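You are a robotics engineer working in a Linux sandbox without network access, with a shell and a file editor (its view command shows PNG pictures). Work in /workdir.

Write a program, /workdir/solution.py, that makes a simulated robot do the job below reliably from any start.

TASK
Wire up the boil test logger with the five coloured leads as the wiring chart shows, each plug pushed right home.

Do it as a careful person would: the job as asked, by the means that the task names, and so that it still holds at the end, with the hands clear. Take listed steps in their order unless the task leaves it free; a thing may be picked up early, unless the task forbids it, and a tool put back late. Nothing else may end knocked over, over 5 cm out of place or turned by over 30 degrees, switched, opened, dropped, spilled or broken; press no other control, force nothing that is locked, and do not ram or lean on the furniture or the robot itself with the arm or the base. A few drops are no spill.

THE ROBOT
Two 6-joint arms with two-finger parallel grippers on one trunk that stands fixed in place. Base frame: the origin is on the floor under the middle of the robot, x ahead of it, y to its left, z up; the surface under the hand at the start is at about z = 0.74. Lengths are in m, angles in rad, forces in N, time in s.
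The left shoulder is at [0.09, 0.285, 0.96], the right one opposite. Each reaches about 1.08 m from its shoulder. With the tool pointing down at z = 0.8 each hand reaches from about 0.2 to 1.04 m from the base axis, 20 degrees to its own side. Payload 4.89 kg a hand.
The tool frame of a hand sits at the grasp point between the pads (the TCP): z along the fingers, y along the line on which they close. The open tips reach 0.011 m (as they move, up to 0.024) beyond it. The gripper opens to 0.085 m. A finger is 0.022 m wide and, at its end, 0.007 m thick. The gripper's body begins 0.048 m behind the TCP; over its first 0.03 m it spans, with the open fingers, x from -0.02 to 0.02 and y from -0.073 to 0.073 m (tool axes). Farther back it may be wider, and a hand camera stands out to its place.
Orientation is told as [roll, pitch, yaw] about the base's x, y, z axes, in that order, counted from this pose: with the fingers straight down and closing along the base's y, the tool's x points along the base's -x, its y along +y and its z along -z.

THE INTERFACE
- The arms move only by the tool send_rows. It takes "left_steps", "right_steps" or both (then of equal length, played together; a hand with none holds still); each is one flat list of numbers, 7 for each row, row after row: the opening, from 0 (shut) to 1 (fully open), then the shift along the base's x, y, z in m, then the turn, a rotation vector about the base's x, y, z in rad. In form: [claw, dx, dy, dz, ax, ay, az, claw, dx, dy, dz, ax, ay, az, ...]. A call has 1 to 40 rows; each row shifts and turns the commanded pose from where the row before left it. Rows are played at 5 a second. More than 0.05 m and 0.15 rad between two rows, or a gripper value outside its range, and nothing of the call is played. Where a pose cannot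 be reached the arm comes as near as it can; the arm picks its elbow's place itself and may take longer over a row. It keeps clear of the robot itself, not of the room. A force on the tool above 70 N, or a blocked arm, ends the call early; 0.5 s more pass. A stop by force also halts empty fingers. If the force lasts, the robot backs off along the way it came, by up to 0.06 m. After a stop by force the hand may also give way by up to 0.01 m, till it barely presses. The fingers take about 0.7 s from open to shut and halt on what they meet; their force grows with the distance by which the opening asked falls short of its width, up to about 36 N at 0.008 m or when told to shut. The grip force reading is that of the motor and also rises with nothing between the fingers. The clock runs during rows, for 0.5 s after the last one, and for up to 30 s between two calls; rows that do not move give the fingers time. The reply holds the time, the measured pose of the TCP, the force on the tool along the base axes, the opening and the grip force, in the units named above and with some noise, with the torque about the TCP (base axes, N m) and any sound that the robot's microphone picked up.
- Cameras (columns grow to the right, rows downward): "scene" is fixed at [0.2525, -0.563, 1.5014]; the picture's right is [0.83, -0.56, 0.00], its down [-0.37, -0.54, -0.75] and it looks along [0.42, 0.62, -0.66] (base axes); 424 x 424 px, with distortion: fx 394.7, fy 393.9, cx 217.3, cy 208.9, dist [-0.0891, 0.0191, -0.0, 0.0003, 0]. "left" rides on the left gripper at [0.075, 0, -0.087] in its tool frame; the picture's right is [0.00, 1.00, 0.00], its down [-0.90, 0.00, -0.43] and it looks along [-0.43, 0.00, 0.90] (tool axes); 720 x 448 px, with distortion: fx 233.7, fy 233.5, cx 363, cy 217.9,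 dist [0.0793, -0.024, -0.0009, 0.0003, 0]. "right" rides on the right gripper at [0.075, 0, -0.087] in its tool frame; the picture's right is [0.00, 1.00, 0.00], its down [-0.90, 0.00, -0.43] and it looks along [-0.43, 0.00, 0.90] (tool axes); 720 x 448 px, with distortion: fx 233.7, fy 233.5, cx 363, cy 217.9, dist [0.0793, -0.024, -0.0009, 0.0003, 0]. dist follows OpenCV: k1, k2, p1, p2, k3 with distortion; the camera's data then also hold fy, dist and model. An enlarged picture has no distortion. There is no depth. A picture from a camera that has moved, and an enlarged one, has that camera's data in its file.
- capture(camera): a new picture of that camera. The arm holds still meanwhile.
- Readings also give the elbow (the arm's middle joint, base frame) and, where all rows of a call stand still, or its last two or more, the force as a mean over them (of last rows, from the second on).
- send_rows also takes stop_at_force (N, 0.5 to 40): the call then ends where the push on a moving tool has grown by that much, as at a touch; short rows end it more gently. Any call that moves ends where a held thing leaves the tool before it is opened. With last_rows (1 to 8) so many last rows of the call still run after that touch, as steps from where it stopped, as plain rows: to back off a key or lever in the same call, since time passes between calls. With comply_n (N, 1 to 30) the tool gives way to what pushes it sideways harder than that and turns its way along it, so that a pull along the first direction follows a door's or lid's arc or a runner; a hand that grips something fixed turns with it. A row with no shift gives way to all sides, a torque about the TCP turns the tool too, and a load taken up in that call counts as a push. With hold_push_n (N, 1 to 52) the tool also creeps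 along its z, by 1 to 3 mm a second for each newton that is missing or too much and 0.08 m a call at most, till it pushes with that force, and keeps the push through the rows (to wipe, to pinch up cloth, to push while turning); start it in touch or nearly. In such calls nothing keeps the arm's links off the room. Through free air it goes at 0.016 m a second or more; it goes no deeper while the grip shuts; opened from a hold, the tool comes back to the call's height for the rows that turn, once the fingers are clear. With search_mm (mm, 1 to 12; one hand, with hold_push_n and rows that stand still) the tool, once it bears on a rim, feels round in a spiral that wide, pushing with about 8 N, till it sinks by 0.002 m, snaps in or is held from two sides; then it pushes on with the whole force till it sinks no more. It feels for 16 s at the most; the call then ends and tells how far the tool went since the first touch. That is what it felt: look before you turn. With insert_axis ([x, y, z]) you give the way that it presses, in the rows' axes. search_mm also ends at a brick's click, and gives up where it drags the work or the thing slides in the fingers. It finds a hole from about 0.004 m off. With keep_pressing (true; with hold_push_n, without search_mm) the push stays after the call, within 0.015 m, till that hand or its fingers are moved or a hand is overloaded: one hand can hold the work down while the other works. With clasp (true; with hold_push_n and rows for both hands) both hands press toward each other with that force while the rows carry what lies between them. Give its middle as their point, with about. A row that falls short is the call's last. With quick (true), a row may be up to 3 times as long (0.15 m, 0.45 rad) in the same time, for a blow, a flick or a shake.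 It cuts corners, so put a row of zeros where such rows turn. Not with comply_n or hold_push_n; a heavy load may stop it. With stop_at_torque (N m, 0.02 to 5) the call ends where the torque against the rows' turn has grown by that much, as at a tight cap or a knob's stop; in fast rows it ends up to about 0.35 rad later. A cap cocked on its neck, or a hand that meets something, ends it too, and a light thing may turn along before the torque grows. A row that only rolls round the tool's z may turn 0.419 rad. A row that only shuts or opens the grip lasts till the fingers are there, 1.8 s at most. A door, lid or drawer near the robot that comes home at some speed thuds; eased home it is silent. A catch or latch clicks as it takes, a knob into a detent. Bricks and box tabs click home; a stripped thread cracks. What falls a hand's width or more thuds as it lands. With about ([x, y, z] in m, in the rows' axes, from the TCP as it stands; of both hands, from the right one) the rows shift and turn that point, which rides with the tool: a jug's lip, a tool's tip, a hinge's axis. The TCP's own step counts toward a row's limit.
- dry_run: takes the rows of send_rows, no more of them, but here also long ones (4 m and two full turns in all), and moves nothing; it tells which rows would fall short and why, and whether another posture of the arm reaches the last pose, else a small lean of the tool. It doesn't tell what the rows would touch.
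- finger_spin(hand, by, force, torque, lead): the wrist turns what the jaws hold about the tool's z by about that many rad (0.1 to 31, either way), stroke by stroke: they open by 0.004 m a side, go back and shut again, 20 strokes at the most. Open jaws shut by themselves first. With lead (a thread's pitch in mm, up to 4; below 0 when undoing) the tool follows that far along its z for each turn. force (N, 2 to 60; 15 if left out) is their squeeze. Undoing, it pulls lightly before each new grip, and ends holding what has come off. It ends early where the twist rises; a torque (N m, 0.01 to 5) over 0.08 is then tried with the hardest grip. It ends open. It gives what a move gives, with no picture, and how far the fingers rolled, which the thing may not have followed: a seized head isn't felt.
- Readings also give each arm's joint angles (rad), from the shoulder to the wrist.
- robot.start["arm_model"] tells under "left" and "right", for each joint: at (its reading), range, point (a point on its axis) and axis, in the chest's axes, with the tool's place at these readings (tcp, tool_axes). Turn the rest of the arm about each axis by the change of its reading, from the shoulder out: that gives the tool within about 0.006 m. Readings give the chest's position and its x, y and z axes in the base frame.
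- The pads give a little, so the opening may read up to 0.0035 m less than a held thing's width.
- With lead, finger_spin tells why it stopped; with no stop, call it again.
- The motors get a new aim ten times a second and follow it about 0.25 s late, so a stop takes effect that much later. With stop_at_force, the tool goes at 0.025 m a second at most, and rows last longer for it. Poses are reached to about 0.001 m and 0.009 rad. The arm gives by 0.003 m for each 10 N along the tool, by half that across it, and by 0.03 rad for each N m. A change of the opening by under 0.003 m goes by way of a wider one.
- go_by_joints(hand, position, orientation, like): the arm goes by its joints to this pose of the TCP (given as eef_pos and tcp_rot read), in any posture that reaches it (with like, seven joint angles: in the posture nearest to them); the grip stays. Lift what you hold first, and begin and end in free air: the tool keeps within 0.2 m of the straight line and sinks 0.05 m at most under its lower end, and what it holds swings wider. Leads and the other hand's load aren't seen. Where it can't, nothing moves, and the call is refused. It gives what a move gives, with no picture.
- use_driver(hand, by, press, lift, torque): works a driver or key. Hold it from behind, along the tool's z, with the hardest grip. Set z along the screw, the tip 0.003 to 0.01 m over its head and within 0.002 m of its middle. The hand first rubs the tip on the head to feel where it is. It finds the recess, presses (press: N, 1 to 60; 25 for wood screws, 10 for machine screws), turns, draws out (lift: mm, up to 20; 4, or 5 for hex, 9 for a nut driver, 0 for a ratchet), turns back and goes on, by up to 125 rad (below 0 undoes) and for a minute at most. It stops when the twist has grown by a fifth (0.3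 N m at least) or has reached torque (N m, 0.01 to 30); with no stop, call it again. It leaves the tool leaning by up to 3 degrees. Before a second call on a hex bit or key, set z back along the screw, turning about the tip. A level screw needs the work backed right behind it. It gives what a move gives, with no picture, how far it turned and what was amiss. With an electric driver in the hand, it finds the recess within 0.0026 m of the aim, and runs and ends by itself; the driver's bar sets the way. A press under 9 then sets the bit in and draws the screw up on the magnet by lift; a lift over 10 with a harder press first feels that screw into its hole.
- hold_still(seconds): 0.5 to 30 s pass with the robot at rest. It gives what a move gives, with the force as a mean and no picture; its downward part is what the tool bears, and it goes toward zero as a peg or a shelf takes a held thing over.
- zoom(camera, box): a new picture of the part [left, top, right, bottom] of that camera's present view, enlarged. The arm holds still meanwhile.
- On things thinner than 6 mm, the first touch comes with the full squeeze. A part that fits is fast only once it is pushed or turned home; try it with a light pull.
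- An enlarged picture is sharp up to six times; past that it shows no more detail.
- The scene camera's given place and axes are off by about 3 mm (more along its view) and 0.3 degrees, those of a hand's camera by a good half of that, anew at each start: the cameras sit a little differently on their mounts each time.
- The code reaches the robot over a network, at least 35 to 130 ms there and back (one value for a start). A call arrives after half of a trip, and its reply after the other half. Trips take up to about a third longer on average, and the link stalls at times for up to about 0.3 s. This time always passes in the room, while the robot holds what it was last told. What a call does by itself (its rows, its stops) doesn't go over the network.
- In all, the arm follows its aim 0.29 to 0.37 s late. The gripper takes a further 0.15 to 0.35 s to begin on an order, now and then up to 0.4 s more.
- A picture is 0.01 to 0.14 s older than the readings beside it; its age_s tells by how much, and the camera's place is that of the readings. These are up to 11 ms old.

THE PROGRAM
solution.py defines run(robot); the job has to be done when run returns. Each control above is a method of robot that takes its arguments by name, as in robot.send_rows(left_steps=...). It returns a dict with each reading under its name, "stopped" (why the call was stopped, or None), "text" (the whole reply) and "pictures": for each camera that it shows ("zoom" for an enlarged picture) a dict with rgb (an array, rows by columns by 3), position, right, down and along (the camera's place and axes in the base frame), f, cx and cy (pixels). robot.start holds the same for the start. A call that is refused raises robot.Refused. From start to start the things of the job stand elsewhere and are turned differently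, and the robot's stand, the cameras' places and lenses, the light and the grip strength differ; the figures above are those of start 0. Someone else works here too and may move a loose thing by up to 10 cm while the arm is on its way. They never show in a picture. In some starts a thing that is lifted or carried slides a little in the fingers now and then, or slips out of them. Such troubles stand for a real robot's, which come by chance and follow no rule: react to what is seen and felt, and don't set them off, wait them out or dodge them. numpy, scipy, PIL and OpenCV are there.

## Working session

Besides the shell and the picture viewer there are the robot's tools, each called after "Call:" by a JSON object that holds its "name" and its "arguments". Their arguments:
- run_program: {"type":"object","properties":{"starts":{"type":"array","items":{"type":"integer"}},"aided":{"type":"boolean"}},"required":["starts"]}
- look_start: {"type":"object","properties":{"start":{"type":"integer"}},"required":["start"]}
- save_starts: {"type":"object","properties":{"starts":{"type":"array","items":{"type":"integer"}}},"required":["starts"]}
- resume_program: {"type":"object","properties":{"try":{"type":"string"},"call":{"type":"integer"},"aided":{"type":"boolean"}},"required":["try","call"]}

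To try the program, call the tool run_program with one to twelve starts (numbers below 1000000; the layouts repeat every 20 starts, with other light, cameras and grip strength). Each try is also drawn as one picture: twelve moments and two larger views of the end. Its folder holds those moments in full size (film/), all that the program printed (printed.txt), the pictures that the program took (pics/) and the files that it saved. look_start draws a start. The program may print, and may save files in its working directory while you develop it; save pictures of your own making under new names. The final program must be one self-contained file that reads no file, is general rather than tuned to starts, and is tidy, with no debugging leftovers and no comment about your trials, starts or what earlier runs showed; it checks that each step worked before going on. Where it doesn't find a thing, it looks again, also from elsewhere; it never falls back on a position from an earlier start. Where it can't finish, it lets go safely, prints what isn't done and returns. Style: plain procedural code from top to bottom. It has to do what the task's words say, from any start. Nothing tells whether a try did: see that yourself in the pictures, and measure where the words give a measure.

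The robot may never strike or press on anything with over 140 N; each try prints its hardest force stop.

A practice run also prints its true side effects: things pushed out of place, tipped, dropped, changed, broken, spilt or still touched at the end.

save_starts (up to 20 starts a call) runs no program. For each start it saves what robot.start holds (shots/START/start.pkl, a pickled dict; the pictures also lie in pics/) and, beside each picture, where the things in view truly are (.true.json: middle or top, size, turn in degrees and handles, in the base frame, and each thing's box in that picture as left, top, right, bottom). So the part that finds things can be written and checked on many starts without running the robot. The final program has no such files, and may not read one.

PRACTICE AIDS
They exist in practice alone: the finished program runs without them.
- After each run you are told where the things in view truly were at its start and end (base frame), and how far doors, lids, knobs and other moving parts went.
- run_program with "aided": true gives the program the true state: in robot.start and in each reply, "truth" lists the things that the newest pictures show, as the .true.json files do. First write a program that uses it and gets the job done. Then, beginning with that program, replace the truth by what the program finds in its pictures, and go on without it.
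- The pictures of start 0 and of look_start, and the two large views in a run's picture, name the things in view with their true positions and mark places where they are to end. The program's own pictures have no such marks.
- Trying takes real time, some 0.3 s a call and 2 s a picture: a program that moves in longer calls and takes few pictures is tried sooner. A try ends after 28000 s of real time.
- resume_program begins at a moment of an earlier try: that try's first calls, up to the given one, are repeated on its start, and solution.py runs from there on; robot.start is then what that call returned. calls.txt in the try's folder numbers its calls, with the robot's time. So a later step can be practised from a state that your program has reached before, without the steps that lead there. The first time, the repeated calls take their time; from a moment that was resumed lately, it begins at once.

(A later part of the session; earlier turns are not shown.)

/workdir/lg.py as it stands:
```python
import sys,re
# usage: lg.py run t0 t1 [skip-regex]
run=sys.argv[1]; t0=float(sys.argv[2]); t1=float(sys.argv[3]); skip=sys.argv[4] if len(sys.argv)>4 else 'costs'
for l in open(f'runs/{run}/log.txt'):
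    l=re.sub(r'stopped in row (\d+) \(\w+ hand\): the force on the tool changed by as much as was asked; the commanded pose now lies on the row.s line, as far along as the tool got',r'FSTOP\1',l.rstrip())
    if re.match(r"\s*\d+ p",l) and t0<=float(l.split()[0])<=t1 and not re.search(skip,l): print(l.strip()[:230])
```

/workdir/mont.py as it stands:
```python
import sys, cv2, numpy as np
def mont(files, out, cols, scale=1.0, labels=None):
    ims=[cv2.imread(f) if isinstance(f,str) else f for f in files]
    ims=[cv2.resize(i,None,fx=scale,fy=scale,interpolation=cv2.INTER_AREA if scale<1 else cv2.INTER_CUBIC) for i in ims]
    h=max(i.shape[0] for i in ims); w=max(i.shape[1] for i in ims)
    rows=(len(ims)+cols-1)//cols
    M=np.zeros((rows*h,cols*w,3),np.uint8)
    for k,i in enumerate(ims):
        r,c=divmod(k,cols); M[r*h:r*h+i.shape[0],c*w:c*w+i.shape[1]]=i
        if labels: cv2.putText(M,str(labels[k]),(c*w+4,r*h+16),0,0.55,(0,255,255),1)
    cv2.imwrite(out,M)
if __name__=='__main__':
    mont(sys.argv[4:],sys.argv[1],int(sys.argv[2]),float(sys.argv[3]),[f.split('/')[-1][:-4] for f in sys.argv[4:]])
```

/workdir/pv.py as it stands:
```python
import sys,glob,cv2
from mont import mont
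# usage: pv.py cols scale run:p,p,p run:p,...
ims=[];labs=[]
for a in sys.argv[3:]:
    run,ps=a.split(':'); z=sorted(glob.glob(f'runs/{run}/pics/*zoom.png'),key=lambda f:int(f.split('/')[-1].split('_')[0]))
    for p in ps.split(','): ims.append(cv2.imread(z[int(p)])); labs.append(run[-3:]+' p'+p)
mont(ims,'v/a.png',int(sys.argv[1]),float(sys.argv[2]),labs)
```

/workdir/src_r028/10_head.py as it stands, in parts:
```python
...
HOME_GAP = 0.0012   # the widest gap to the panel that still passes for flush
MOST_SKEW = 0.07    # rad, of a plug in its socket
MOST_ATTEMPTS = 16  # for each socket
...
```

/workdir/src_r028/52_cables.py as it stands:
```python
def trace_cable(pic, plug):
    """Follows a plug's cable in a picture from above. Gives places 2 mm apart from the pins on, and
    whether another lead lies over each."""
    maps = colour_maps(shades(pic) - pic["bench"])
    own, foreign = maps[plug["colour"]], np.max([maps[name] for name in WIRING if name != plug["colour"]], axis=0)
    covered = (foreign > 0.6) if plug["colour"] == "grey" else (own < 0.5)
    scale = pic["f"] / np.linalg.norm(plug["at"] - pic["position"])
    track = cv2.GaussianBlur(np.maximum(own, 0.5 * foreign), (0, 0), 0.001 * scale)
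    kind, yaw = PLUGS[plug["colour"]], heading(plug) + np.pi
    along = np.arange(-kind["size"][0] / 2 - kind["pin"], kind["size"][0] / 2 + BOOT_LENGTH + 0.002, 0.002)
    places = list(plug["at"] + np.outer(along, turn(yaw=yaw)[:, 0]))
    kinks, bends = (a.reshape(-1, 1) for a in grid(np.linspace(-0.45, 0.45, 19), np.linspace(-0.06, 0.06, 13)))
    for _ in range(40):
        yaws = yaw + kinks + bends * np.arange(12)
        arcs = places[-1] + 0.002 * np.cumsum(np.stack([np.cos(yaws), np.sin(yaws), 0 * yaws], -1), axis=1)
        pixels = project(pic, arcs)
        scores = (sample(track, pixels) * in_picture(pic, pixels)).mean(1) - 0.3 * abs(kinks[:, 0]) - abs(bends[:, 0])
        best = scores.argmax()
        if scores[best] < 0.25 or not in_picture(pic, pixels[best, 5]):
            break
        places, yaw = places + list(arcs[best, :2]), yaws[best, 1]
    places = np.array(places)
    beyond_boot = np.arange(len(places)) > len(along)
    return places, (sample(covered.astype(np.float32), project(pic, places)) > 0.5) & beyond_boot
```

```bash
cd /workdir; python3 lg.py 028_start239 40 9000 'holes|trimmed|enter|in hand|down|push|carry|hover|width|gripped|grasp|offset' | cut -c1-200 | grep -v "survey right" | head -90
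```

```text
44 p-1 fit [0.739  0.0302 0.7803] -0.0011 [ 1.4 -1.1 -0.5 -1.6 -4.3 -0.1] [-0.6 -1.6 -5.5 -3.6  0.5  2.9] [3, 4, 3, 4, 4, 3, 4, 3, 3, 3] 0.18
52 p1 survey left [('blu', -136, 130, -23, 1.01), ('blu', -159, 74, -23, 0.98), ('yel', -85, 11, 0, 0.97), ('yel', -80, 64, 7, 0.91), ('gre', -86, 354, -23, 0.93), ('gre', -105, 299, -15, 0.92)]
66 p3 costs [('T1', 0.84), ('WATER', 4.51), ('T3', 0.61), ('FLAME', 5.72), ('T2', 1.93), ('AIR', 4.64), ('DATA', 0.37), ('SCALE', 0.07), ('OUT', 0.08), ('DC', 0.78)]
71 p4 MOVE SCALE [-122.1, -65.5, -34.9] -16 0.89 in
109 p8 gap SCALE 0.0 skew 0.5 0.57
123 p10 costs [('T1', 0.84), ('WATER', 4.51), ('T3', 0.61), ('FLAME', 5.72), ('T2', 1.93), ('AIR', 4.64), ('DATA', 0.34), ('OUT', 0.08), ('DC', 0.77)]
128 p11 MOVE OUT [-107.3, -302.9, -33.5] 7 0.61 in
167 p15 gap OUT -0.2 skew 0.2 0.83
180 p17 costs [('T1', 0.84), ('WATER', 4.51), ('T3', 0.61), ('FLAME', 5.72), ('T2', 1.93), ('AIR', 4.64), ('DATA', 0.34), ('DC', 0.57)]
185 p18 MOVE DATA [-136.9, -120.9, -34.9] -22 0.96 in
226 p22 gap DATA -1.6 skew -0.1 0.69
239 p24 costs [('T1', 0.84), ('WATER', 4.51), ('T3', 0.61), ('FLAME', 5.72), ('T2', 1.93), ('AIR', 4.64), ('DC', 0.27)]
242 p25 MOVE DC [-114.4, -244.1, -33.5] 9 0.63 in
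286 p30 gap DC -0.4 skew 0.1 0.97
293 p30 costs [('T1', 0.84), ('WATER', 4.51), ('T3', 0.61), ('FLAME', 5.72), ('T2', 1.93), ('AIR', 4.64)]
305 p32 survey left [('blu', -136, 130, -23, 1.01), ('blu', -159, 75, -23, 0.98), ('yel', -85, 11, 0, 0.97), ('yel', -80, 64, 7, 0.93), ('gre', -105, 299, -15, 0.94), ('gre', -86, 354, -23, 0.93)]
305 p32 costs [('T1', 0.69), ('WATER', 4.36), ('T3', 0.44), ('FLAME', 5.57), ('T2', 1.78), ('AIR', 4.49)]
310 p33 MOVE T3 [-86.8, 10.8, -33.4] -2 0.68 in
348 p37 gap T3 -0.4 skew 0.3 1.0
363 p39 survey left [('blu', -136, 130, -23, 1.0), ('blu', -159, 75, -23, 0.98), ('yel', -80, 64, 7, 0.93), ('gre', -105, 299, -15, 0.94), ('gre', -86, 354, -23, 0.92)]
363 p39 costs [('T1', 0.69), ('WATER', 4.36), ('FLAME', 5.59), ('T2', 1.7), ('AIR', 4.49)]
368 p40 MOVE T1 [-160.4, 74.5, -33.5] -23 0.65 in
418 p46 gap T1 0.6 skew 0.6 0.9
432 p48 survey left [('blu', -136, 130, -23, 1.01), ('yel', -80, 64, 7, 0.94), ('gre', -86, 354, -23, 0.92), ('gre', -105, 299, -15, 0.92)]
432 p48 costs [('WATER', 4.4), ('FLAME', 5.2), ('T2', 1.5), ('AIR', 4.49)]
437 p49 MOVE T2 [-106.7, 297.7, -33.5] -19 0.71 in
481 p53 gap T2 -0.3 skew 0.6 1.0
495 p55 survey left [('blu', -136, 130, -23, 0.97), ('yel', -80, 64, 7, 0.9), ('gre', -85, 347, 60, 0.88)]
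495 p55 costs [('WATER', 0.71), ('FLAME', 5.14), ('AIR', 1.17)]
500 p56 MOVE WATER [-136.8, 129.8, -33.5] -22 0.56 in
556 p62 gap WATER -0.4 skew 0.7 0.92
569 p64 survey left [('yel', -80, 64, 7, 0.93), ('gre', -21, 406, 105, 0.72)]
569 p64 costs [('FLAME', 0.41), ('AIR', 0.98)]
572 p65 MOVE FLAME [-81.5, 64.1, -33.5] 11 0.56 in
623 p70 gap FLAME -0.5 skew 0.7 0.98
636 p72 survey left [('gre', -23, 409, 105, 0.72)]
636 p72 costs [('AIR', 0.39)]
640 p73 MOVE AIR [-21.5, 403.3, -33.4] 92 0.6 in
644 p74 drag near 126 0.15 [-2.2, 2.0, 0.0] [-43.9, -34.3, 0.0] -0.0 [0, 0]
673 p75 pinched 0.0
698 p77 survey left [('gre', -28, 386, 60, 0.73)]
698 p77 costs [('AIR', 0.34)]
702 p78 MOVE AIR [-30.8, 384.4, -33.5] 60 0.47 in
705 p79 drag afar 102 0.0 [2.3, -1.9, 0.0] [-28.7, -47.8, -0.0] -0.0 [0, 0]
728 p80 pinched 0.0002
754 p82 survey left [('gre', -34, 386, 52, 0.78)]
754 p82 costs [('AIR', 0.34)]
758 p83 MOVE AIR [-35.4, 385.1, -33.4] 54 0.91 in
761 p84 drag near 42 0.15 [-2.5, 1.7, 0.0] [-38.3, -40.5, 0.0] -0.0 [0, 0]
785 p85 pinched 0.0002
811 p87 survey left [('gre', -34, 379, 67, 0.85)]
811 p87 costs [('AIR', 0.83)]
815 p88 MOVE AIR [-34.8, 378.0, -33.5] 70 0.9 in
817 p89 drag afar 72 0.15 [1.7, 2.5, 0.0] [-31.4, -45.1, 0.0] -0.0 [0, 0]
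841 p90 pinched 0.003
866 p92 survey left [('gre', -39, 352, 67, 0.86)]
866 p92 costs [('AIR', 1.27)]
870 p93 MOVE AIR [-39.5, 351.0, -33.5] 68 0.9 in
873 p94 drag near 54 0.15 [-7.1, 5.5, 0.0] [-65.9, -30.5, 0.0] -0.0 [0, 380]
897 p95 pinched 0.0044
899 p95 drag stopped FSTOP5
917 p97 survey left [('gre', -39, 346, 60, 0.87)]
917 p97 costs [('AIR', 1.76)]
921 p98 MOVE AIR [-39.4, 344.9, -33.5] 61 0.91 in
924 p99 drag afar 42 0.15 [-7.5, 5.0, 0.0] [-47.3, -34.4, 0.0] -0.0 [0, 544]
948 p100 pinched 0.0
973 p102 survey left [('gre', -38, 339, 52, 0.83)]
973 p102 costs [('AIR', 2.25)]
977 p103 MOVE AIR [-38.1, 338.8, -33.4] 55 0.85 in
980 p104 drag near 36 0.15 [-2.3, 2.0, 0.0] [-64.6, -21.6, 0.0] -0.0 [0, 577]
1003 p105 pinched 0.0
1030 p107 survey left [('gre', -86, 316, 45, 0.92)]
1030 p107 costs [('AIR', 2.7)]
1034 p108 MOVE AIR [-86.8, 314.7, -33.4] 42 0.88 in
1074 p112 gap AIR -0.4 skew 0.6 1.0
1081 p112 survey left []
1083 p113 gap WATER 0.6 skew 3.2 1.0
1085 p114 gap FLAME -0.3 skew 0.4 1.0
1087 p115 gap AIR -0.4 skew 0.5 1.0
1089 p116 gap T1 -0.3 skew 0.1 1.0
1091 p117 gap T2 -0.3 skew 0.2 1.0
1093 p118 gap T3 -0.7 skew 0.2 1.0
1102 p119 gap SCALE -1.0 skew 0.7 1.0
1104 p120 gap DC -0.9 skew 0.4 1.0
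1106 p121 gap DATA -1.5 skew 0.2 1.0
1108 p122 gap OUT -1.3 skew 0.3 1.0
```

```bash
cd /workdir && python3 pv.py 4 0.55 028_start239:47,54,56,57,63,71,73,74,79,84,89,94,99,104,108,113; python3 lg.py 028_start239 500 560 'costs' | cut -c1-150
```

```text
500 p56 MOVE WATER [-136.8, 129.8, -33.5] -22 0.56 in
500 p56 grasp 0.15 0.002 crowded [0.0, 0.0, 0.0]
506 p57 hover 0 [-0.2, 0.7, 0.2] -0.001 1.0
512 p57 down [-0.3, 0.0, 0.0] [ 0.4  0.5 -1.2]
516 p58 hover 1 [-0.3, -0.2, 0.0] 0.002 1.0
521 p58 down [0.2, -0.2, -0.2] [0.  0.2 0.5]
523 p58 width 0.0248 [ 0.7 -0.2  0. ]
523 p59 gripped [0.1, 0.1, -0.0] 0.99 free [0.0, -0.0, -0.0] 0.0 0.99
543 p60 in hand [0.2, 0.5, -0.9] slide 0.7 tilt 0.013 0.9
546 p61 in hand [-0.2, -0.2, 0.2] slide 0.2 tilt 0.009 0.89
546 p61 holes 2 [0.0, 0.3, -0.2]
550 p61 trimmed [-0.3, -0.3, 0.7] [0.004 0.002 0.005]
552 p61 enter 5.8 [-2.8 -0.4 -0.1]
556 p61 push 20 14.6 of 0.014 [-2.2  1.2 -1.5] True
556 p62 gap WATER -0.4 skew 0.7 0.92
```

View /workdir/v/a.png

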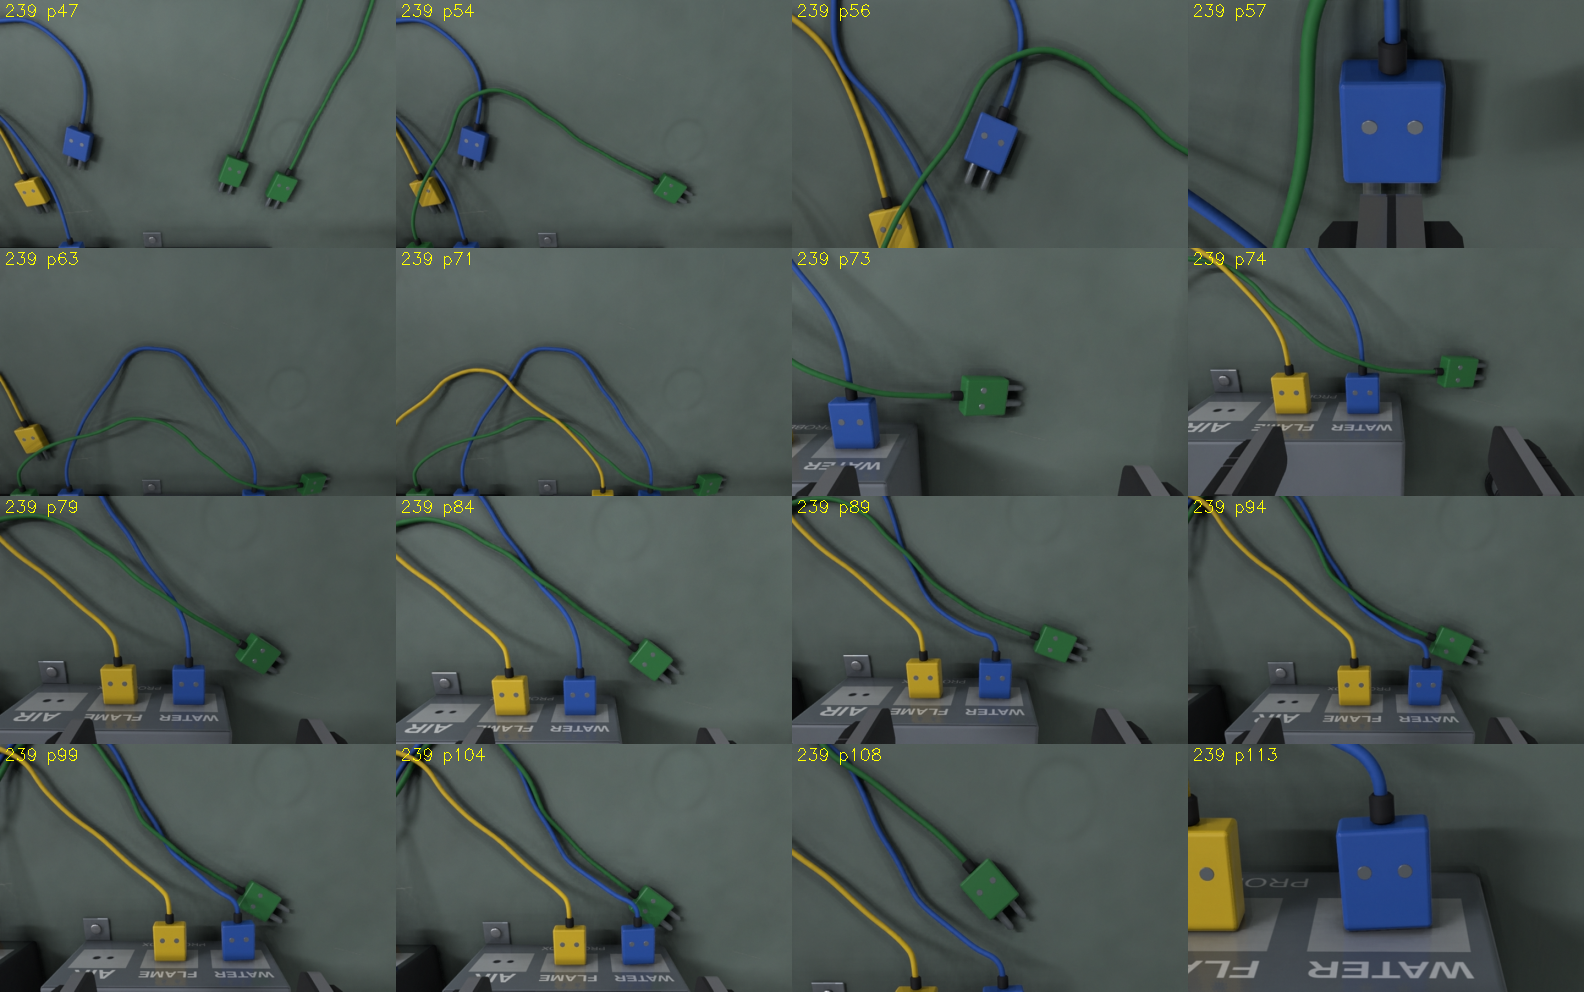

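```bash
cd /workdir && python3 lg.py 028_start246 40 9000 'holes|trimmed|enter|in hand|down|push|offset|survey left' | cut -c1-200 | awk '$1>330' | grep -v " gap " | head -80
```

```text
334 p35 hover 0 [-0.3, -0.1, 0.2] -0.01 1.0
344 p36 hover 1 [-0.3, 0.2, 0.0] 0.002 1.0
350 p36 width 0.0252 [-0.7  0.2 -0.2]
350 p37 gripped [0.0, 0.7, 0.0] 0.96 free [-0.5, -0.0, 0.6] 0.017 0.93
393 p42 costs [('T3', 5.6), ('FLAME', 0.6), ('DATA', 0.84), ('SCALE', 1.89), ('DC', 1.5)]
396 p43 MOVE FLAME [-45.5, -23.4, -33.4] 0 0.85 in
396 p43 grasp 0.25 0.002  None
401 p44 hover 0 [-0.2, -0.4, 0.2] -0.008 1.0
412 p44 width 0.0252 [ 0.1  0.2 -0.8]
412 p45 gripped [-0.2, 0.7, 0.0] 0.98 free [-0.4, -0.0, 0.4] 0.007 0.98
461 p50 costs [('T3', 0.33), ('DATA', 0.84), ('SCALE', 0.8), ('DC', 0.73)]
464 p51 MOVE T3 [-61.4, -62.6, -33.4] -54 0.65 in
464 p51 grasp 0.25 0.002  None
471 p52 hover 0 [0.3, -0.1, 0.1] -0.007 1.0
480 p52 width 0.0252 [-0.3 -0.7 -0.3]
480 p53 gripped [-0.1, 1.3, 0.0] 0.88 free [-0.6, -0.0, 0.6] 0.01 0.88
511 p55 costs [('DATA', 0.84), ('SCALE', 0.24), ('DC', 0.61)]
523 p57 survey right [('gre', -176, -116, -22, 0.95), ('gre', -105, 72, 15, 0.85), ('red', -71, -239, 8, 0.99)]
523 p57 costs [('DATA', 0.68), ('SCALE', 0.33), ('DC', 0.46)]
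528 p57 off [-9.7, -17.3, 7.1] [ 0.005 -0.027  0.   ] [0.801 0.103 0.897]
529 p57 off [-10.5, -17.0, 5.9] [ 0.005 -0.025  0.   ] [0.801 0.103 0.897]
529 p58 MOVE SCALE [-108.0, 71.1, -34.9] 20 0.71 in
529 p58 grasp 0.15 0.002 crowded [18.0, 18.0, 0.0]
534 p59 hover 0 [0.1, 0.8, 0.0] 0.038 0.77
543 p60 hover 1 [0.6, -8.7, -0.0] -0.129 0.51
546 p61 hover 2 [0.8, -5.3, 0.0] 0.003 0.62
549 p62 hover 3 [-0.5, -0.7, 0.0] 0.024 0.71
554 p62 width 0.0177 [0.8 1.2 0.8]
570 p64 survey right [('gre', -176, -116, -22, 0.94), ('gre', -105, 57, 8, 0.78), ('red', -71, -238, 8, 0.97)]
570 p64 costs [('DATA', 0.69), ('SCALE', 0.8), ('DC', 0.46)]
574 p65 MOVE DC [-72.8, -238.2, -33.5] 9 0.94 in
574 p65 grasp 0.25 0.002  None
579 p66 hover 0 [-0.4, 0.7, 0.1] 0.002 1.0
588 p66 width 0.0125 [-0.5  0.   0.4]
588 p67 gripped [-0.3, 0.7, 0.0] 0.99 free [-1.3, -0.0, 1.2] 0.042 0.97
628 p71 survey right [('gre', -176, -116, -22, 0.94), ('gre', -105, 57, 8, 0.78)]
628 p71 costs [('DATA', 0.22), ('SCALE', 0.8)]
631 p72 MOVE DATA [-177.1, -115.5, -34.9] -23 0.89 in
631 p72 grasp 0.25 0.002  None
636 p73 hover 0 [-0.3, -0.3, 0.0] -0.018 1.0
645 p73 width 0.0169 [ 0.2 -0.7  0.4]
645 p74 gripped [-0.1, 1.2, -0.0] 0.96 free [0.7, 0.0, -0.6] 0.003 0.96
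687 p78 survey right [('gre', -104, 57, 8, 0.74)]
687 p78 costs [('SCALE', 0.72)]
689 p78 off [-7.6, -11.2, 5.2] [ 0.002 -0.019  0.   ] [0.803 0.088 0.897]
690 p78 off [-7.1, -10.4, 4.0] [ 0.002 -0.021 -0.001] [0.803 0.088 0.897]
690 p79 MOVE SCALE [-106.6, 56.4, -34.9] 7 0.92 in
690 p79 grasp 0.15 0.002 crowded [6.0, 0.0, 0.0]
695 p80 hover 0 [-0.4, 0.4, 0.0] 0.005 0.85
705 p81 hover 1 [-3.4, 3.5, -0.0] 0.028 0.24
717 p83 survey right [('gre', -114, 76, 75, 0.76)]
717 p83 costs [('SCALE', 1.26)]
720 p83 off [-7.8, -14.0, 3.9] [ 0.005 -0.014  0.004] [0.793 0.107 0.897]
721 p83 off [-7.1, -13.6, 3.2] [ 0.007 -0.014  0.004] [0.793 0.107 0.897]
721 p84 MOVE SCALE [-115.0, 73.3, -34.9] 72 0.98 in
721 p84 grasp 0.15 0.002 crowded [3.0, -3.0, 0.0]
724 p85 drag near 0 0.0 [-12.8, -11.9, 0.0] [-63.2, -27.5, 0.0] -1.29 [0, 0]
750 p86 pinched 0.0035
752 p86 drag stopped FSTOP3
771 p88 survey right [('gre', -106, 76, 68, 0.77)]
771 p88 costs [('SCALE', 1.26)]
774 p88 off [-12.0, -16.6, 7.3] [ 0.007 -0.025 -0.001] [0.8   0.107 0.897]
775 p88 off [-11.3, -15.9, 7.1] [ 0.009 -0.027 -0.001] [0.8   0.107 0.897]
775 p89 MOVE SCALE [-107.9, 74.0, -34.9] 67 0.92 in
775 p89 grasp 0.15 0.002 crowded [3.0, 0.0, 0.0]
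782 p90 hover 0 [-0.1, 1.3, 0.1] -0.0 0.77
791 p91 hover 1 [0.1, 0.1, 0.0] 0.001 0.74
798 p91 width 0.0173 [-0.4 -0.1 -0.2]
798 p92 gripped [4.2, 0.4, 0.0] 0.65 free [0.1, -0.0, -0.9] -0.09 0.67
807 p92 carry FSTOP5 0.0173 [ 0.9  3.2 -2. ]
807 p92 LAY DOWN snagged 0.0173
831 p94 survey right [('gre', -108, 81, 45, 0.85)]
831 p94 costs [('SCALE', 1.77)]
834 p94 off [-12.1, -21.3, 6.7] [ 0.    -0.023  0.015] [0.799 0.112 0.897]
834 p94 off [-11.7, -20.6, 6.3] [ 0.    -0.025  0.013] [0.799 0.112 0.897]
834 p95 MOVE SCALE [-109.9, 79.2, -34.9] 43 1.0 in
834 p95 grasp 0.15 0.002 crowded [0.0, 0.0, 0.0]
837 p96 drag afar 36 0.0 [-0.0, 0.0, 0.0] [-14.3, -53.1, 0.0] -0.0 [0, 0]
862 p97 pinched 0.0026
888 p99 survey right [('gre', -133, 35, 60, 0.99)]
```

```bash
cd /workdir && python3 lg.py 028_start246 40 330 'holes|trimmed|enter|in hand|down|push|offset|hover|width|gripped|gap|grasp' | cut -c1-200;  python3 lg.py 028_start246 885 1200 'holes|trimmed|enter|in hand|down|push|offset|survey left|gap|off ' | cut -c1-200; python3 pv.py 4 0.55 028_start246:1,3,58,59,60,62,79,81,84,86,89,92,95,100,105,110
```

```text
45 p-1 fit [0.8405 0.0308 0.7808] 0.0005 [ 2.2  1.2 -0.4 -1.1 -2.9 -0.6] [ 1.1 -0.1  2.7 -1.8  2.   0.5] [3, 4, 3, 4, 4, 3, 4, 3, 3, 3] 0.15
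53 p1 survey left [('blu', -76, 131, 23, 0.97), ('blu', -95, 187, 23, 0.97), ('yel', -44, -24, 0, 0.97), ('yel', -44, -85, 0, 0.97), ('gre', -110, 324, -22, 0.98), ('gre', -133, 267, -22, 0.98)]
68 p3 survey right [('gre', -176, -116, -22, 0.93), ('gre', -164, -63, -22, 0.92), ('red', -63, -298, 8, 0.99), ('red', -71, -239, 8, 0.97)]
68 p3 costs [('T1', 0.2), ('WATER', 4.73), ('T3', 5.75), ('FLAME', 6.29), ('T2', 1.26), ('AIR', 4.98), ('DATA', 0.7), ('SCALE', 1.74), ('OUT', 0.1), ('DC', 1.4)]
73 p4 MOVE OUT [-63.2, -297.5, -33.5] 9 0.77 in
126 p10 survey right [('gre', -176, -116, -22, 0.93), ('gre', -164, -63, -22, 0.92), ('red', -71, -239, 8, 0.97)]
126 p10 costs [('T1', 0.2), ('WATER', 4.73), ('T3', 5.75), ('FLAME', 6.29), ('T2', 1.26), ('AIR', 4.98), ('DATA', 0.69), ('SCALE', 1.74), ('DC', 1.35)]
140 p12 survey left [('blu', -96, 187, 23, 0.98), ('blu', -76, 131, 23, 0.97), ('yel', -44, -85, 0, 0.97), ('yel', -44, -24, 0, 0.92), ('gre', -110, 324, -22, 0.97), ('gre', -133, 267, -22, 0.96)]
140 p12 costs [('T1', 0.05), ('WATER', 4.58), ('T3', 5.6), ('FLAME', 6.12), ('T2', 1.12), ('AIR', 4.83), ('DATA', 0.84), ('SCALE', 1.89), ('DC', 1.5)]
146 p13 MOVE T1 [-76.7, 129.6, -33.4] 19 0.61 in
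200 p19 survey left [('blu', -95, 187, 23, 0.97), ('yel', -44, -85, 0, 0.96), ('yel', -44, -24, 0, 0.94), ('gre', -133, 267, -22, 0.97), ('gre', -110, 324, -22, 0.96)]
200 p19 costs [('WATER', 4.53), ('T3', 5.6), ('FLAME', 5.34), ('T2', 0.68), ('AIR', 4.83), ('DATA', 0.84), ('SCALE', 1.89), ('DC', 1.5)]
206 p20 MOVE T2 [-133.7, 268.4, -33.4] -22 0.76 in
265 p26 survey left [('blu', -96, 186, 23, 0.97), ('yel', -44, -24, 0, 0.94), ('yel', -44, -85, 0, 0.94), ('gre', -108, 320, 45, 0.95)]
265 p26 costs [('WATER', 0.81), ('T3', 5.6), ('FLAME', 5.12), ('AIR', 0.79), ('DATA', 0.84), ('SCALE', 1.89), ('DC', 1.5)]
270 p27 MOVE AIR [-108.4, 320.1, -33.4] 48 0.95 in
324 p33 survey left [('blu', -96, 187, 23, 0.97), ('yel', -44, -24, 0, 0.92), ('yel', -44, -85, 0, 0.92)]
324 p33 costs [('WATER', 0.28), ('T3', 5.6), ('FLAME', 5.11), ('DATA', 0.84), ('SCALE', 1.89), ('DC', 1.5)]
328 p34 MOVE WATER [-96.3, 186.4, -33.4] 20 0.85 in
888 p99 survey right [('gre', -133, 35, 60, 0.99)]
888 p99 costs [('SCALE', 1.68)]
892 p100 MOVE SCALE [-133.5, 32.9, -34.9] 57 0.86 in
892 p100 grasp 0.15 0.002 crowded [-15.0, 12.0, 0.0]
898 p101 hover 0 [3.2, 0.6, 0.1] -0.014 0.68
909 p102 hover 1 [0.9, 2.4, 0.1] 0.046 0.75
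916 p102 width 0.0177 [-0.5 -0.9  1.5]
931 p104 survey right [('gre', -134, 35, 60, 0.95)]
931 p104 costs [('SCALE', 2.18)]
934 p105 MOVE SCALE [-133.8, 34.9, -34.9] 59 0.88 in
934 p105 grasp 0.15 0.002 crowded [-12.0, 9.0, 0.0]
940 p106 hover 0 [-0.0, 1.1, 0.0] -0.01 0.75
950 p107 hover 1 [2.2, 3.3, 0.1] 0.049 0.75
957 p107 width 0.0179 [-0.2 -0.3 -0.4]
972 p109 survey right [('gre', -135, 37, 60, 0.93)]
972 p109 costs [('SCALE', 2.68)]
975 p110 MOVE SCALE [-136.2, 37.5, -35.0] 62 0.86 in
975 p110 grasp 0.15 0.002 crowded [-12.0, 6.0, 0.0]
978 p111 drag near 0 0.0 [-0.0, 0.0, 0.0] [-46.8, -28.9, 0.0] -1.11 [0, 0]
1001 p112 pinched 0.0068
1028 p114 survey right [('gre', -161, -13, 45, 0.96)]
1028 p114 costs [('SCALE', 3.08)]
1031 p115 MOVE SCALE [-162.7, -13.0, -34.9] 45 1.0 in
1031 p115 grasp 0.25 0.002  None
1037 p116 hover 0 [-0.9, 0.8, 0.0] -0.01 1.0
1048 p116 width 0.017 [0.3 0.  0.7]
1048 p117 gripped [0.2, 1.0, -0.0] 0.74 free [-0.7, 0.0, 0.7] 0.03 0.74
1079 p119 survey right []
1113 p129 AMISS ['T2']
1132 p129 width 0.0247 [ 0.4 -2.4 -0.1]
1132 p130 gripped [-0.2, 0.7, -0.1] 1.0 free [0.6, -0.0, -0.5] 0.002 1.0
1144 p131 survey right []
```

View /workdir/v/a.png

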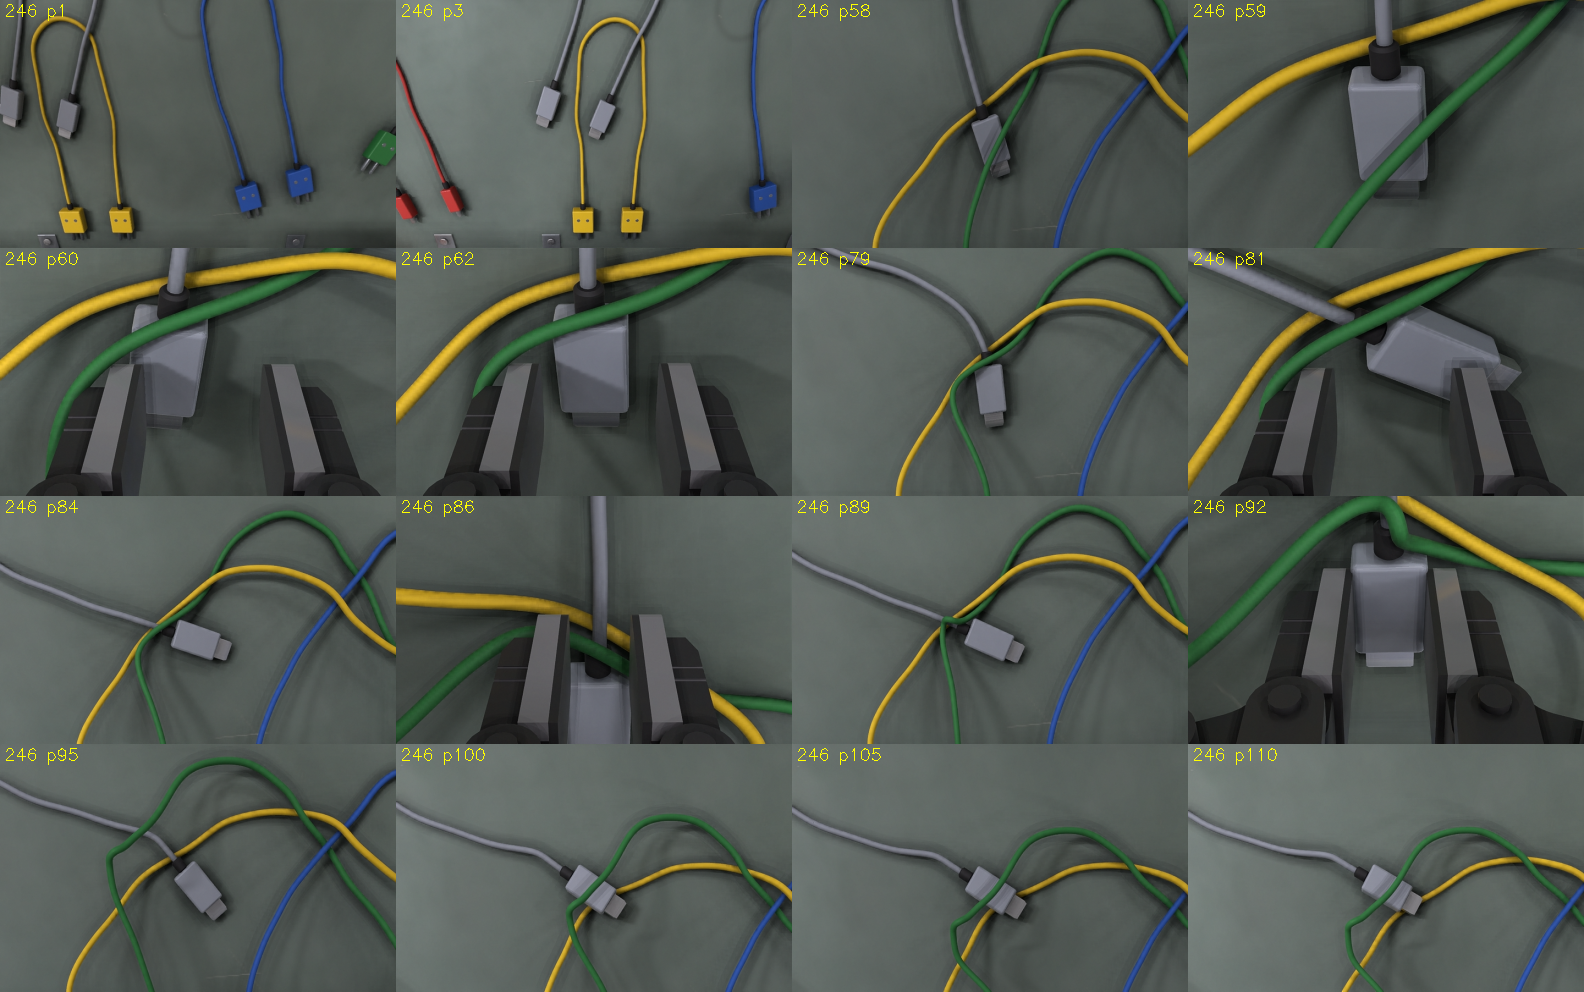

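```bash
cd /workdir && python3 - <<'E'
import glob,re,collections
for f in sorted(glob.glob('runs/01[1456]_*/log.txt')+glob.glob('runs/02[68]_*/log.txt')):
    L=open(f).read().split('\n'); ev=[]
    for l in L:
        m=re.search(r'in hand .* slide ([\d.]+) tilt ([\d.]+) ([\d.]+)',l)
        if m and (float(m[1])>2 or float(m[2])>0.1): ev.append(f"slide{m[1]}/t{m[2]}/a{m[3]}")
        if 'LAY DOWN' in l: ev.append(l.split('LAY DOWN')[1].strip().replace(' ',':'))
        if 'not there' in l: ev.append('GONE')
        if 'search' in l: ev.append('search')
        if 'AMISS' in l: ev.append(l.split(' ',3)[-1].strip()[-22:])
    n=sum('MOVE' in l for l in L)
    if ev or n>13: print(f[5:17],int(f[14:17])%20,n,ev)
E
```

```text
011_start120 0 10 ['GONE']
011_start122 2 27 ['GONE', 'None:0.0172', 'None:0.017', 'AMISS DATA None']
011_start127 7 10 ['search']
011_start129 9 15 []
011_start133 13 14 ['search']
014_start142 2 14 ['search', 'None:0.0171']
014_start146 6 19 ["stopped:in:row:6:(right:hand)::the:force:on:the:tool:changed:by:as:much:as:was:asked;:the:commanded:pose:now:lies:on:the:row's:line,:as:far:along:as:the:tool:got:0.0", "stopped:in:row:17:(left:hand)::the:force:on:the:tool:changed:by:as:much:as:was:asked;:the:commanded:pose:now:lies:on:the:row's:line,:as:far:along:as:the:tool:got:0.0248", "stopped:in:row:18:(left:hand)::the:force:on:the:tool:changed:by:as:much:as:was:asked;:the:commanded:pose:now:lies:on:the:row's:line,:as:far:along:as:the:tool:got:0.0252", "stopped:in:row:16:(left:hand)::the:force:on:the:tool:changed:by:as:much:as:was:asked;:the:commanded:pose:now:lies:on:the:row's:line,:as:far:along:as:the:tool:got:0.0253", "stopped:in:row:6:(left:hand)::the:force:on:the:tool:changed:by:as:much:as:was:asked;:the:commanded:pose:now:lies:on:the:row's:line,:as:far:along:as:the:tool:got:0.0251"]
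014_start158 18 14 []
015_start162 2 10 ["p89 AMISS ['T3']"]
015_start164 4 22 ["AMISS ['FLAME', 'T1']", "AMISS ['FLAME']", "AMISS ['FLAME']", "AMISS ['FLAME']"]
015_start167 7 11 ['search']
015_start169 9 15 ['snagged:0.0249']
015_start171 11 13 ['search', 'snagged:0.025']
016_start164 4 21 ['search', "AMISS ['FLAME']", "AMISS ['FLAME']", "AMISS ['FLAME']", "AMISS ['FLAME']"]
016_start171 11 12 ['missed:0.0019']
026_start222 2 12 ["p99 AMISS ['SCALE']", "p110 AMISS ['SCALE']", "p121 AMISS ['SCALE']", "AMISS ['SCALE']"]
026_start225 5 10 ['search']
026_start229 9 13 ['search']
026_start231 11 11 ['slide2.3/t0.003/a1.0']
028_start239 19 17 []
028_start242 2 12 ['slide3.8/t0.002/a0.98']
028_start246 6 18 ['snagged:0.0173', "AMISS ['T2']"]
```

```bash
cd /workdir && for r in 026_start231 028_start242; do grep -B6 -A9 -E "slide (2\.3|3\.8)" runs/$r/log.txt | grep -v costs | cut -c1-140; echo; done; cat t15.py
```

```text
  624 p71 MOVE T2 [-228.2, 211.0, -33.4] 38 0.95 in
  624 p71 grasp 0.25 0.002  None
  630 p72 hover 0 [-0.3, 0.3, 0.1] 0.001 1.0
  638 p72 down [0.7, -1.1, 0.8] [0.4 0.1 0.2]
  640 p72 width 0.0247 [-0.6  0.1 -0.2]
  640 p73 gripped [-0.1, 0.0, 0.0] 0.99 free [-0.2, -0.0, 0.2] 0.008 0.98 
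  660 p74 in hand [1.0, 0.3, -3.7] slide 2.3 tilt 0.003 1.0
  662 p75 in hand [0.6, -0.0, -0.3] slide 0.2 tilt 0.005 1.0
  662 p75 holes 2 [-0.0, 0.3, -0.0]
  667 p75 trimmed [0.1, 0.6, -1.0] [-0.004 -0.004  0.003]
  669 p75 enter 5.0 [-3.7  0.2  0.3]
  672 p75 push 20 14.7 of 0.014 [-1.7  2.6  0.3] True
  672 p76 gap T2 -0.3 skew 0.8 0.98
  685 p78 survey left [('gre', -209, 289, 68, 0.96)]
  689 p79 MOVE AIR [-209.8, 288.3, -33.4] 69 0.99 in

  464 p51 MOVE T3 [-78.9, -54.1, -33.5] -67 0.58 in
  464 p51 grasp 0.25 0.002  None
  471 p52 hover 0 [0.7, 1.2, 0.1] 0.002 1.0
  477 p52 down [-0.1, -0.1, -0.1] [-0.2 -0.3 -0.7]
  479 p52 width 0.0249 [ 0.5  0.8 -0.2]
  479 p53 gripped [0.3, 0.2, -0.0] 0.84 free [0.5, 0.0, -0.4] -0.008 0.84 
  494 p54 in hand [-0.9, 0.9, -4.0] slide 3.8 tilt 0.002 0.98
  496 p55 in hand [0.1, 0.2, -0.2] slide 0.2 tilt 0.005 0.98
  496 p55 holes 2 [0.0, 0.3, 0.0]
  502 p55 trimmed [0.2, 1.0, 0.4] [-0.    -0.005 -0.   ]
  503 p55 enter 3.8 [-3.9 -3.1  2.1]
  507 p55 push 20 13.7 of 0.014 [-1.6 -3.3  2.1] True
  507 p56 gap T3 0.7 skew 0.4 0.91
  514 p56 survey left []
  526 p58 survey right [('gre', -106, -124, 30, 0.96), ('gre', -145, -53, 52, 0.94), ('red', -144, -194, 0, 1.01)]

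# offline: planned order from the first survey of each run, things assumed to stay put
from t12 import *
core.note=lambda *w: None
for run in sys.argv[1:]:
    pics=[load(run,i) for i in range(4)]; st=pics[0][0]; st.update(filled=set(),working='right',attempts={s:[] for s in SOCKETS},loose={c:[] for c in WIRING},surveyed=set())
    q=[p for _,p in pics]
    core.look_down=lambda *a: q.pop(0) if q else pics[3][1]
    for h in HANDS: survey_bench(st,h)
    out=[]
    while (m:=next_move(st)):
        p,s,w=m; w=w!='in'; st['working']=HAND_OF[p['colour']]
        if w: p['at']=p['at']-[.055,0,0]; p['covered'][:]=False; st['attempts'][s].append('dragged'); out.append('('+s.lower()+')')
        else: st['loose'][p['colour']]=[o for o in st['loose'][p['colour']] if o is not p]; st['filled'].add(s); out.append(s)
    print(int(run[-3:])%20,' '.join(out))
```

```bash
cd /workdir && R="026_start220 026_start221 026_start222 028_start223 026_start224 026_start225 026_start226 028_start227 028_start228 026_start229 026_start230 026_start231 028_start232 026_start233 028_start234 026_start235 028_start236 026_start237 028_start238 028_start239"; ./build.sh; python3 t15.py $R > /tmp/o40.txt; sed -i 's/    for _ in range(40):/    for _ in range(65):/' src/52_cables.py; ./build.sh; python3 t15.py $R > /tmp/o65.txt; cat /tmp/o40.txt; diff /tmp/o40.txt /tmp/o65.txt
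```

```text
0 OUT T1 T2 AIR WATER FLAME T3 SCALE DATA DC
1 OUT DATA DC SCALE T2 AIR WATER T1 FLAME T3
2 OUT T1 DATA DC T2 AIR WATER FLAME T3 SCALE
3 OUT T1 T3 SCALE DC DATA T2 AIR WATER FLAME
4 OUT SCALE T3 DATA DC T2 WATER FLAME T1 AIR
5 OUT DATA SCALE T1 T3 DC T2 AIR WATER FLAME
6 OUT T1 T2 WATER AIR FLAME T3 SCALE DC DATA
7 OUT SCALE T1 T3 DC DATA (flame) T2 AIR WATER FLAME
8 OUT T3 T1 SCALE DATA DC T2 WATER FLAME AIR
9 OUT T3 T1 SCALE DC DATA (flame) T2 (air) WATER FLAME AIR
10 OUT SCALE T1 T3 DC DATA T2 AIR WATER FLAME
11 SCALE OUT T3 T1 DATA DC T2 WATER FLAME AIR
12 OUT T1 T2 AIR WATER FLAME T3 SCALE DC DATA
13 SCALE OUT DATA T3 T1 DC T2 AIR WATER FLAME
14 OUT T1 DATA T2 WATER AIR FLAME T3 SCALE DC
15 OUT SCALE T1 T3 DC DATA T2 WATER FLAME AIR
16 OUT DATA T1 T3 SCALE DC T2 WATER AIR FLAME
17 OUT DC SCALE DATA T3 FLAME T1 T2 AIR WATER
18 DATA OUT T1 T3 SCALE DC T2 (air) WATER AIR FLAME
19 SCALE OUT DATA DC T3 T1 T2 WATER FLAME AIR
7c7
< 6 OUT T1 T2 WATER AIR FLAME T3 SCALE DC DATA
---
> 6 OUT T1 T2 WATER AIR DATA (t3) DC (flame) SCALE FLAME T3
18c18
< 17 OUT DC SCALE DATA T3 FLAME T1 T2 AIR WATER
---
> 17 OUT DC SCALE DATA (flame) T1 T3 FLAME T2 AIR WATER
```

```bash
cd /workdir && grep -n "range(65)" src/52_cables.py && sed -i 's/^MOST_SKEW = 0.07 /MOST_SKEW = 0.04 /' src/10_head.py && grep -n MOST_SKEW src/10_head.py && ./build.sh && ./final.sh /tmp/final.py
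```

```text
15:    for _ in range(65):
64:MOST_SKEW = 0.04    # rad, of a plug in its socket
unused top: set()
1372 lines; over 120: []
```

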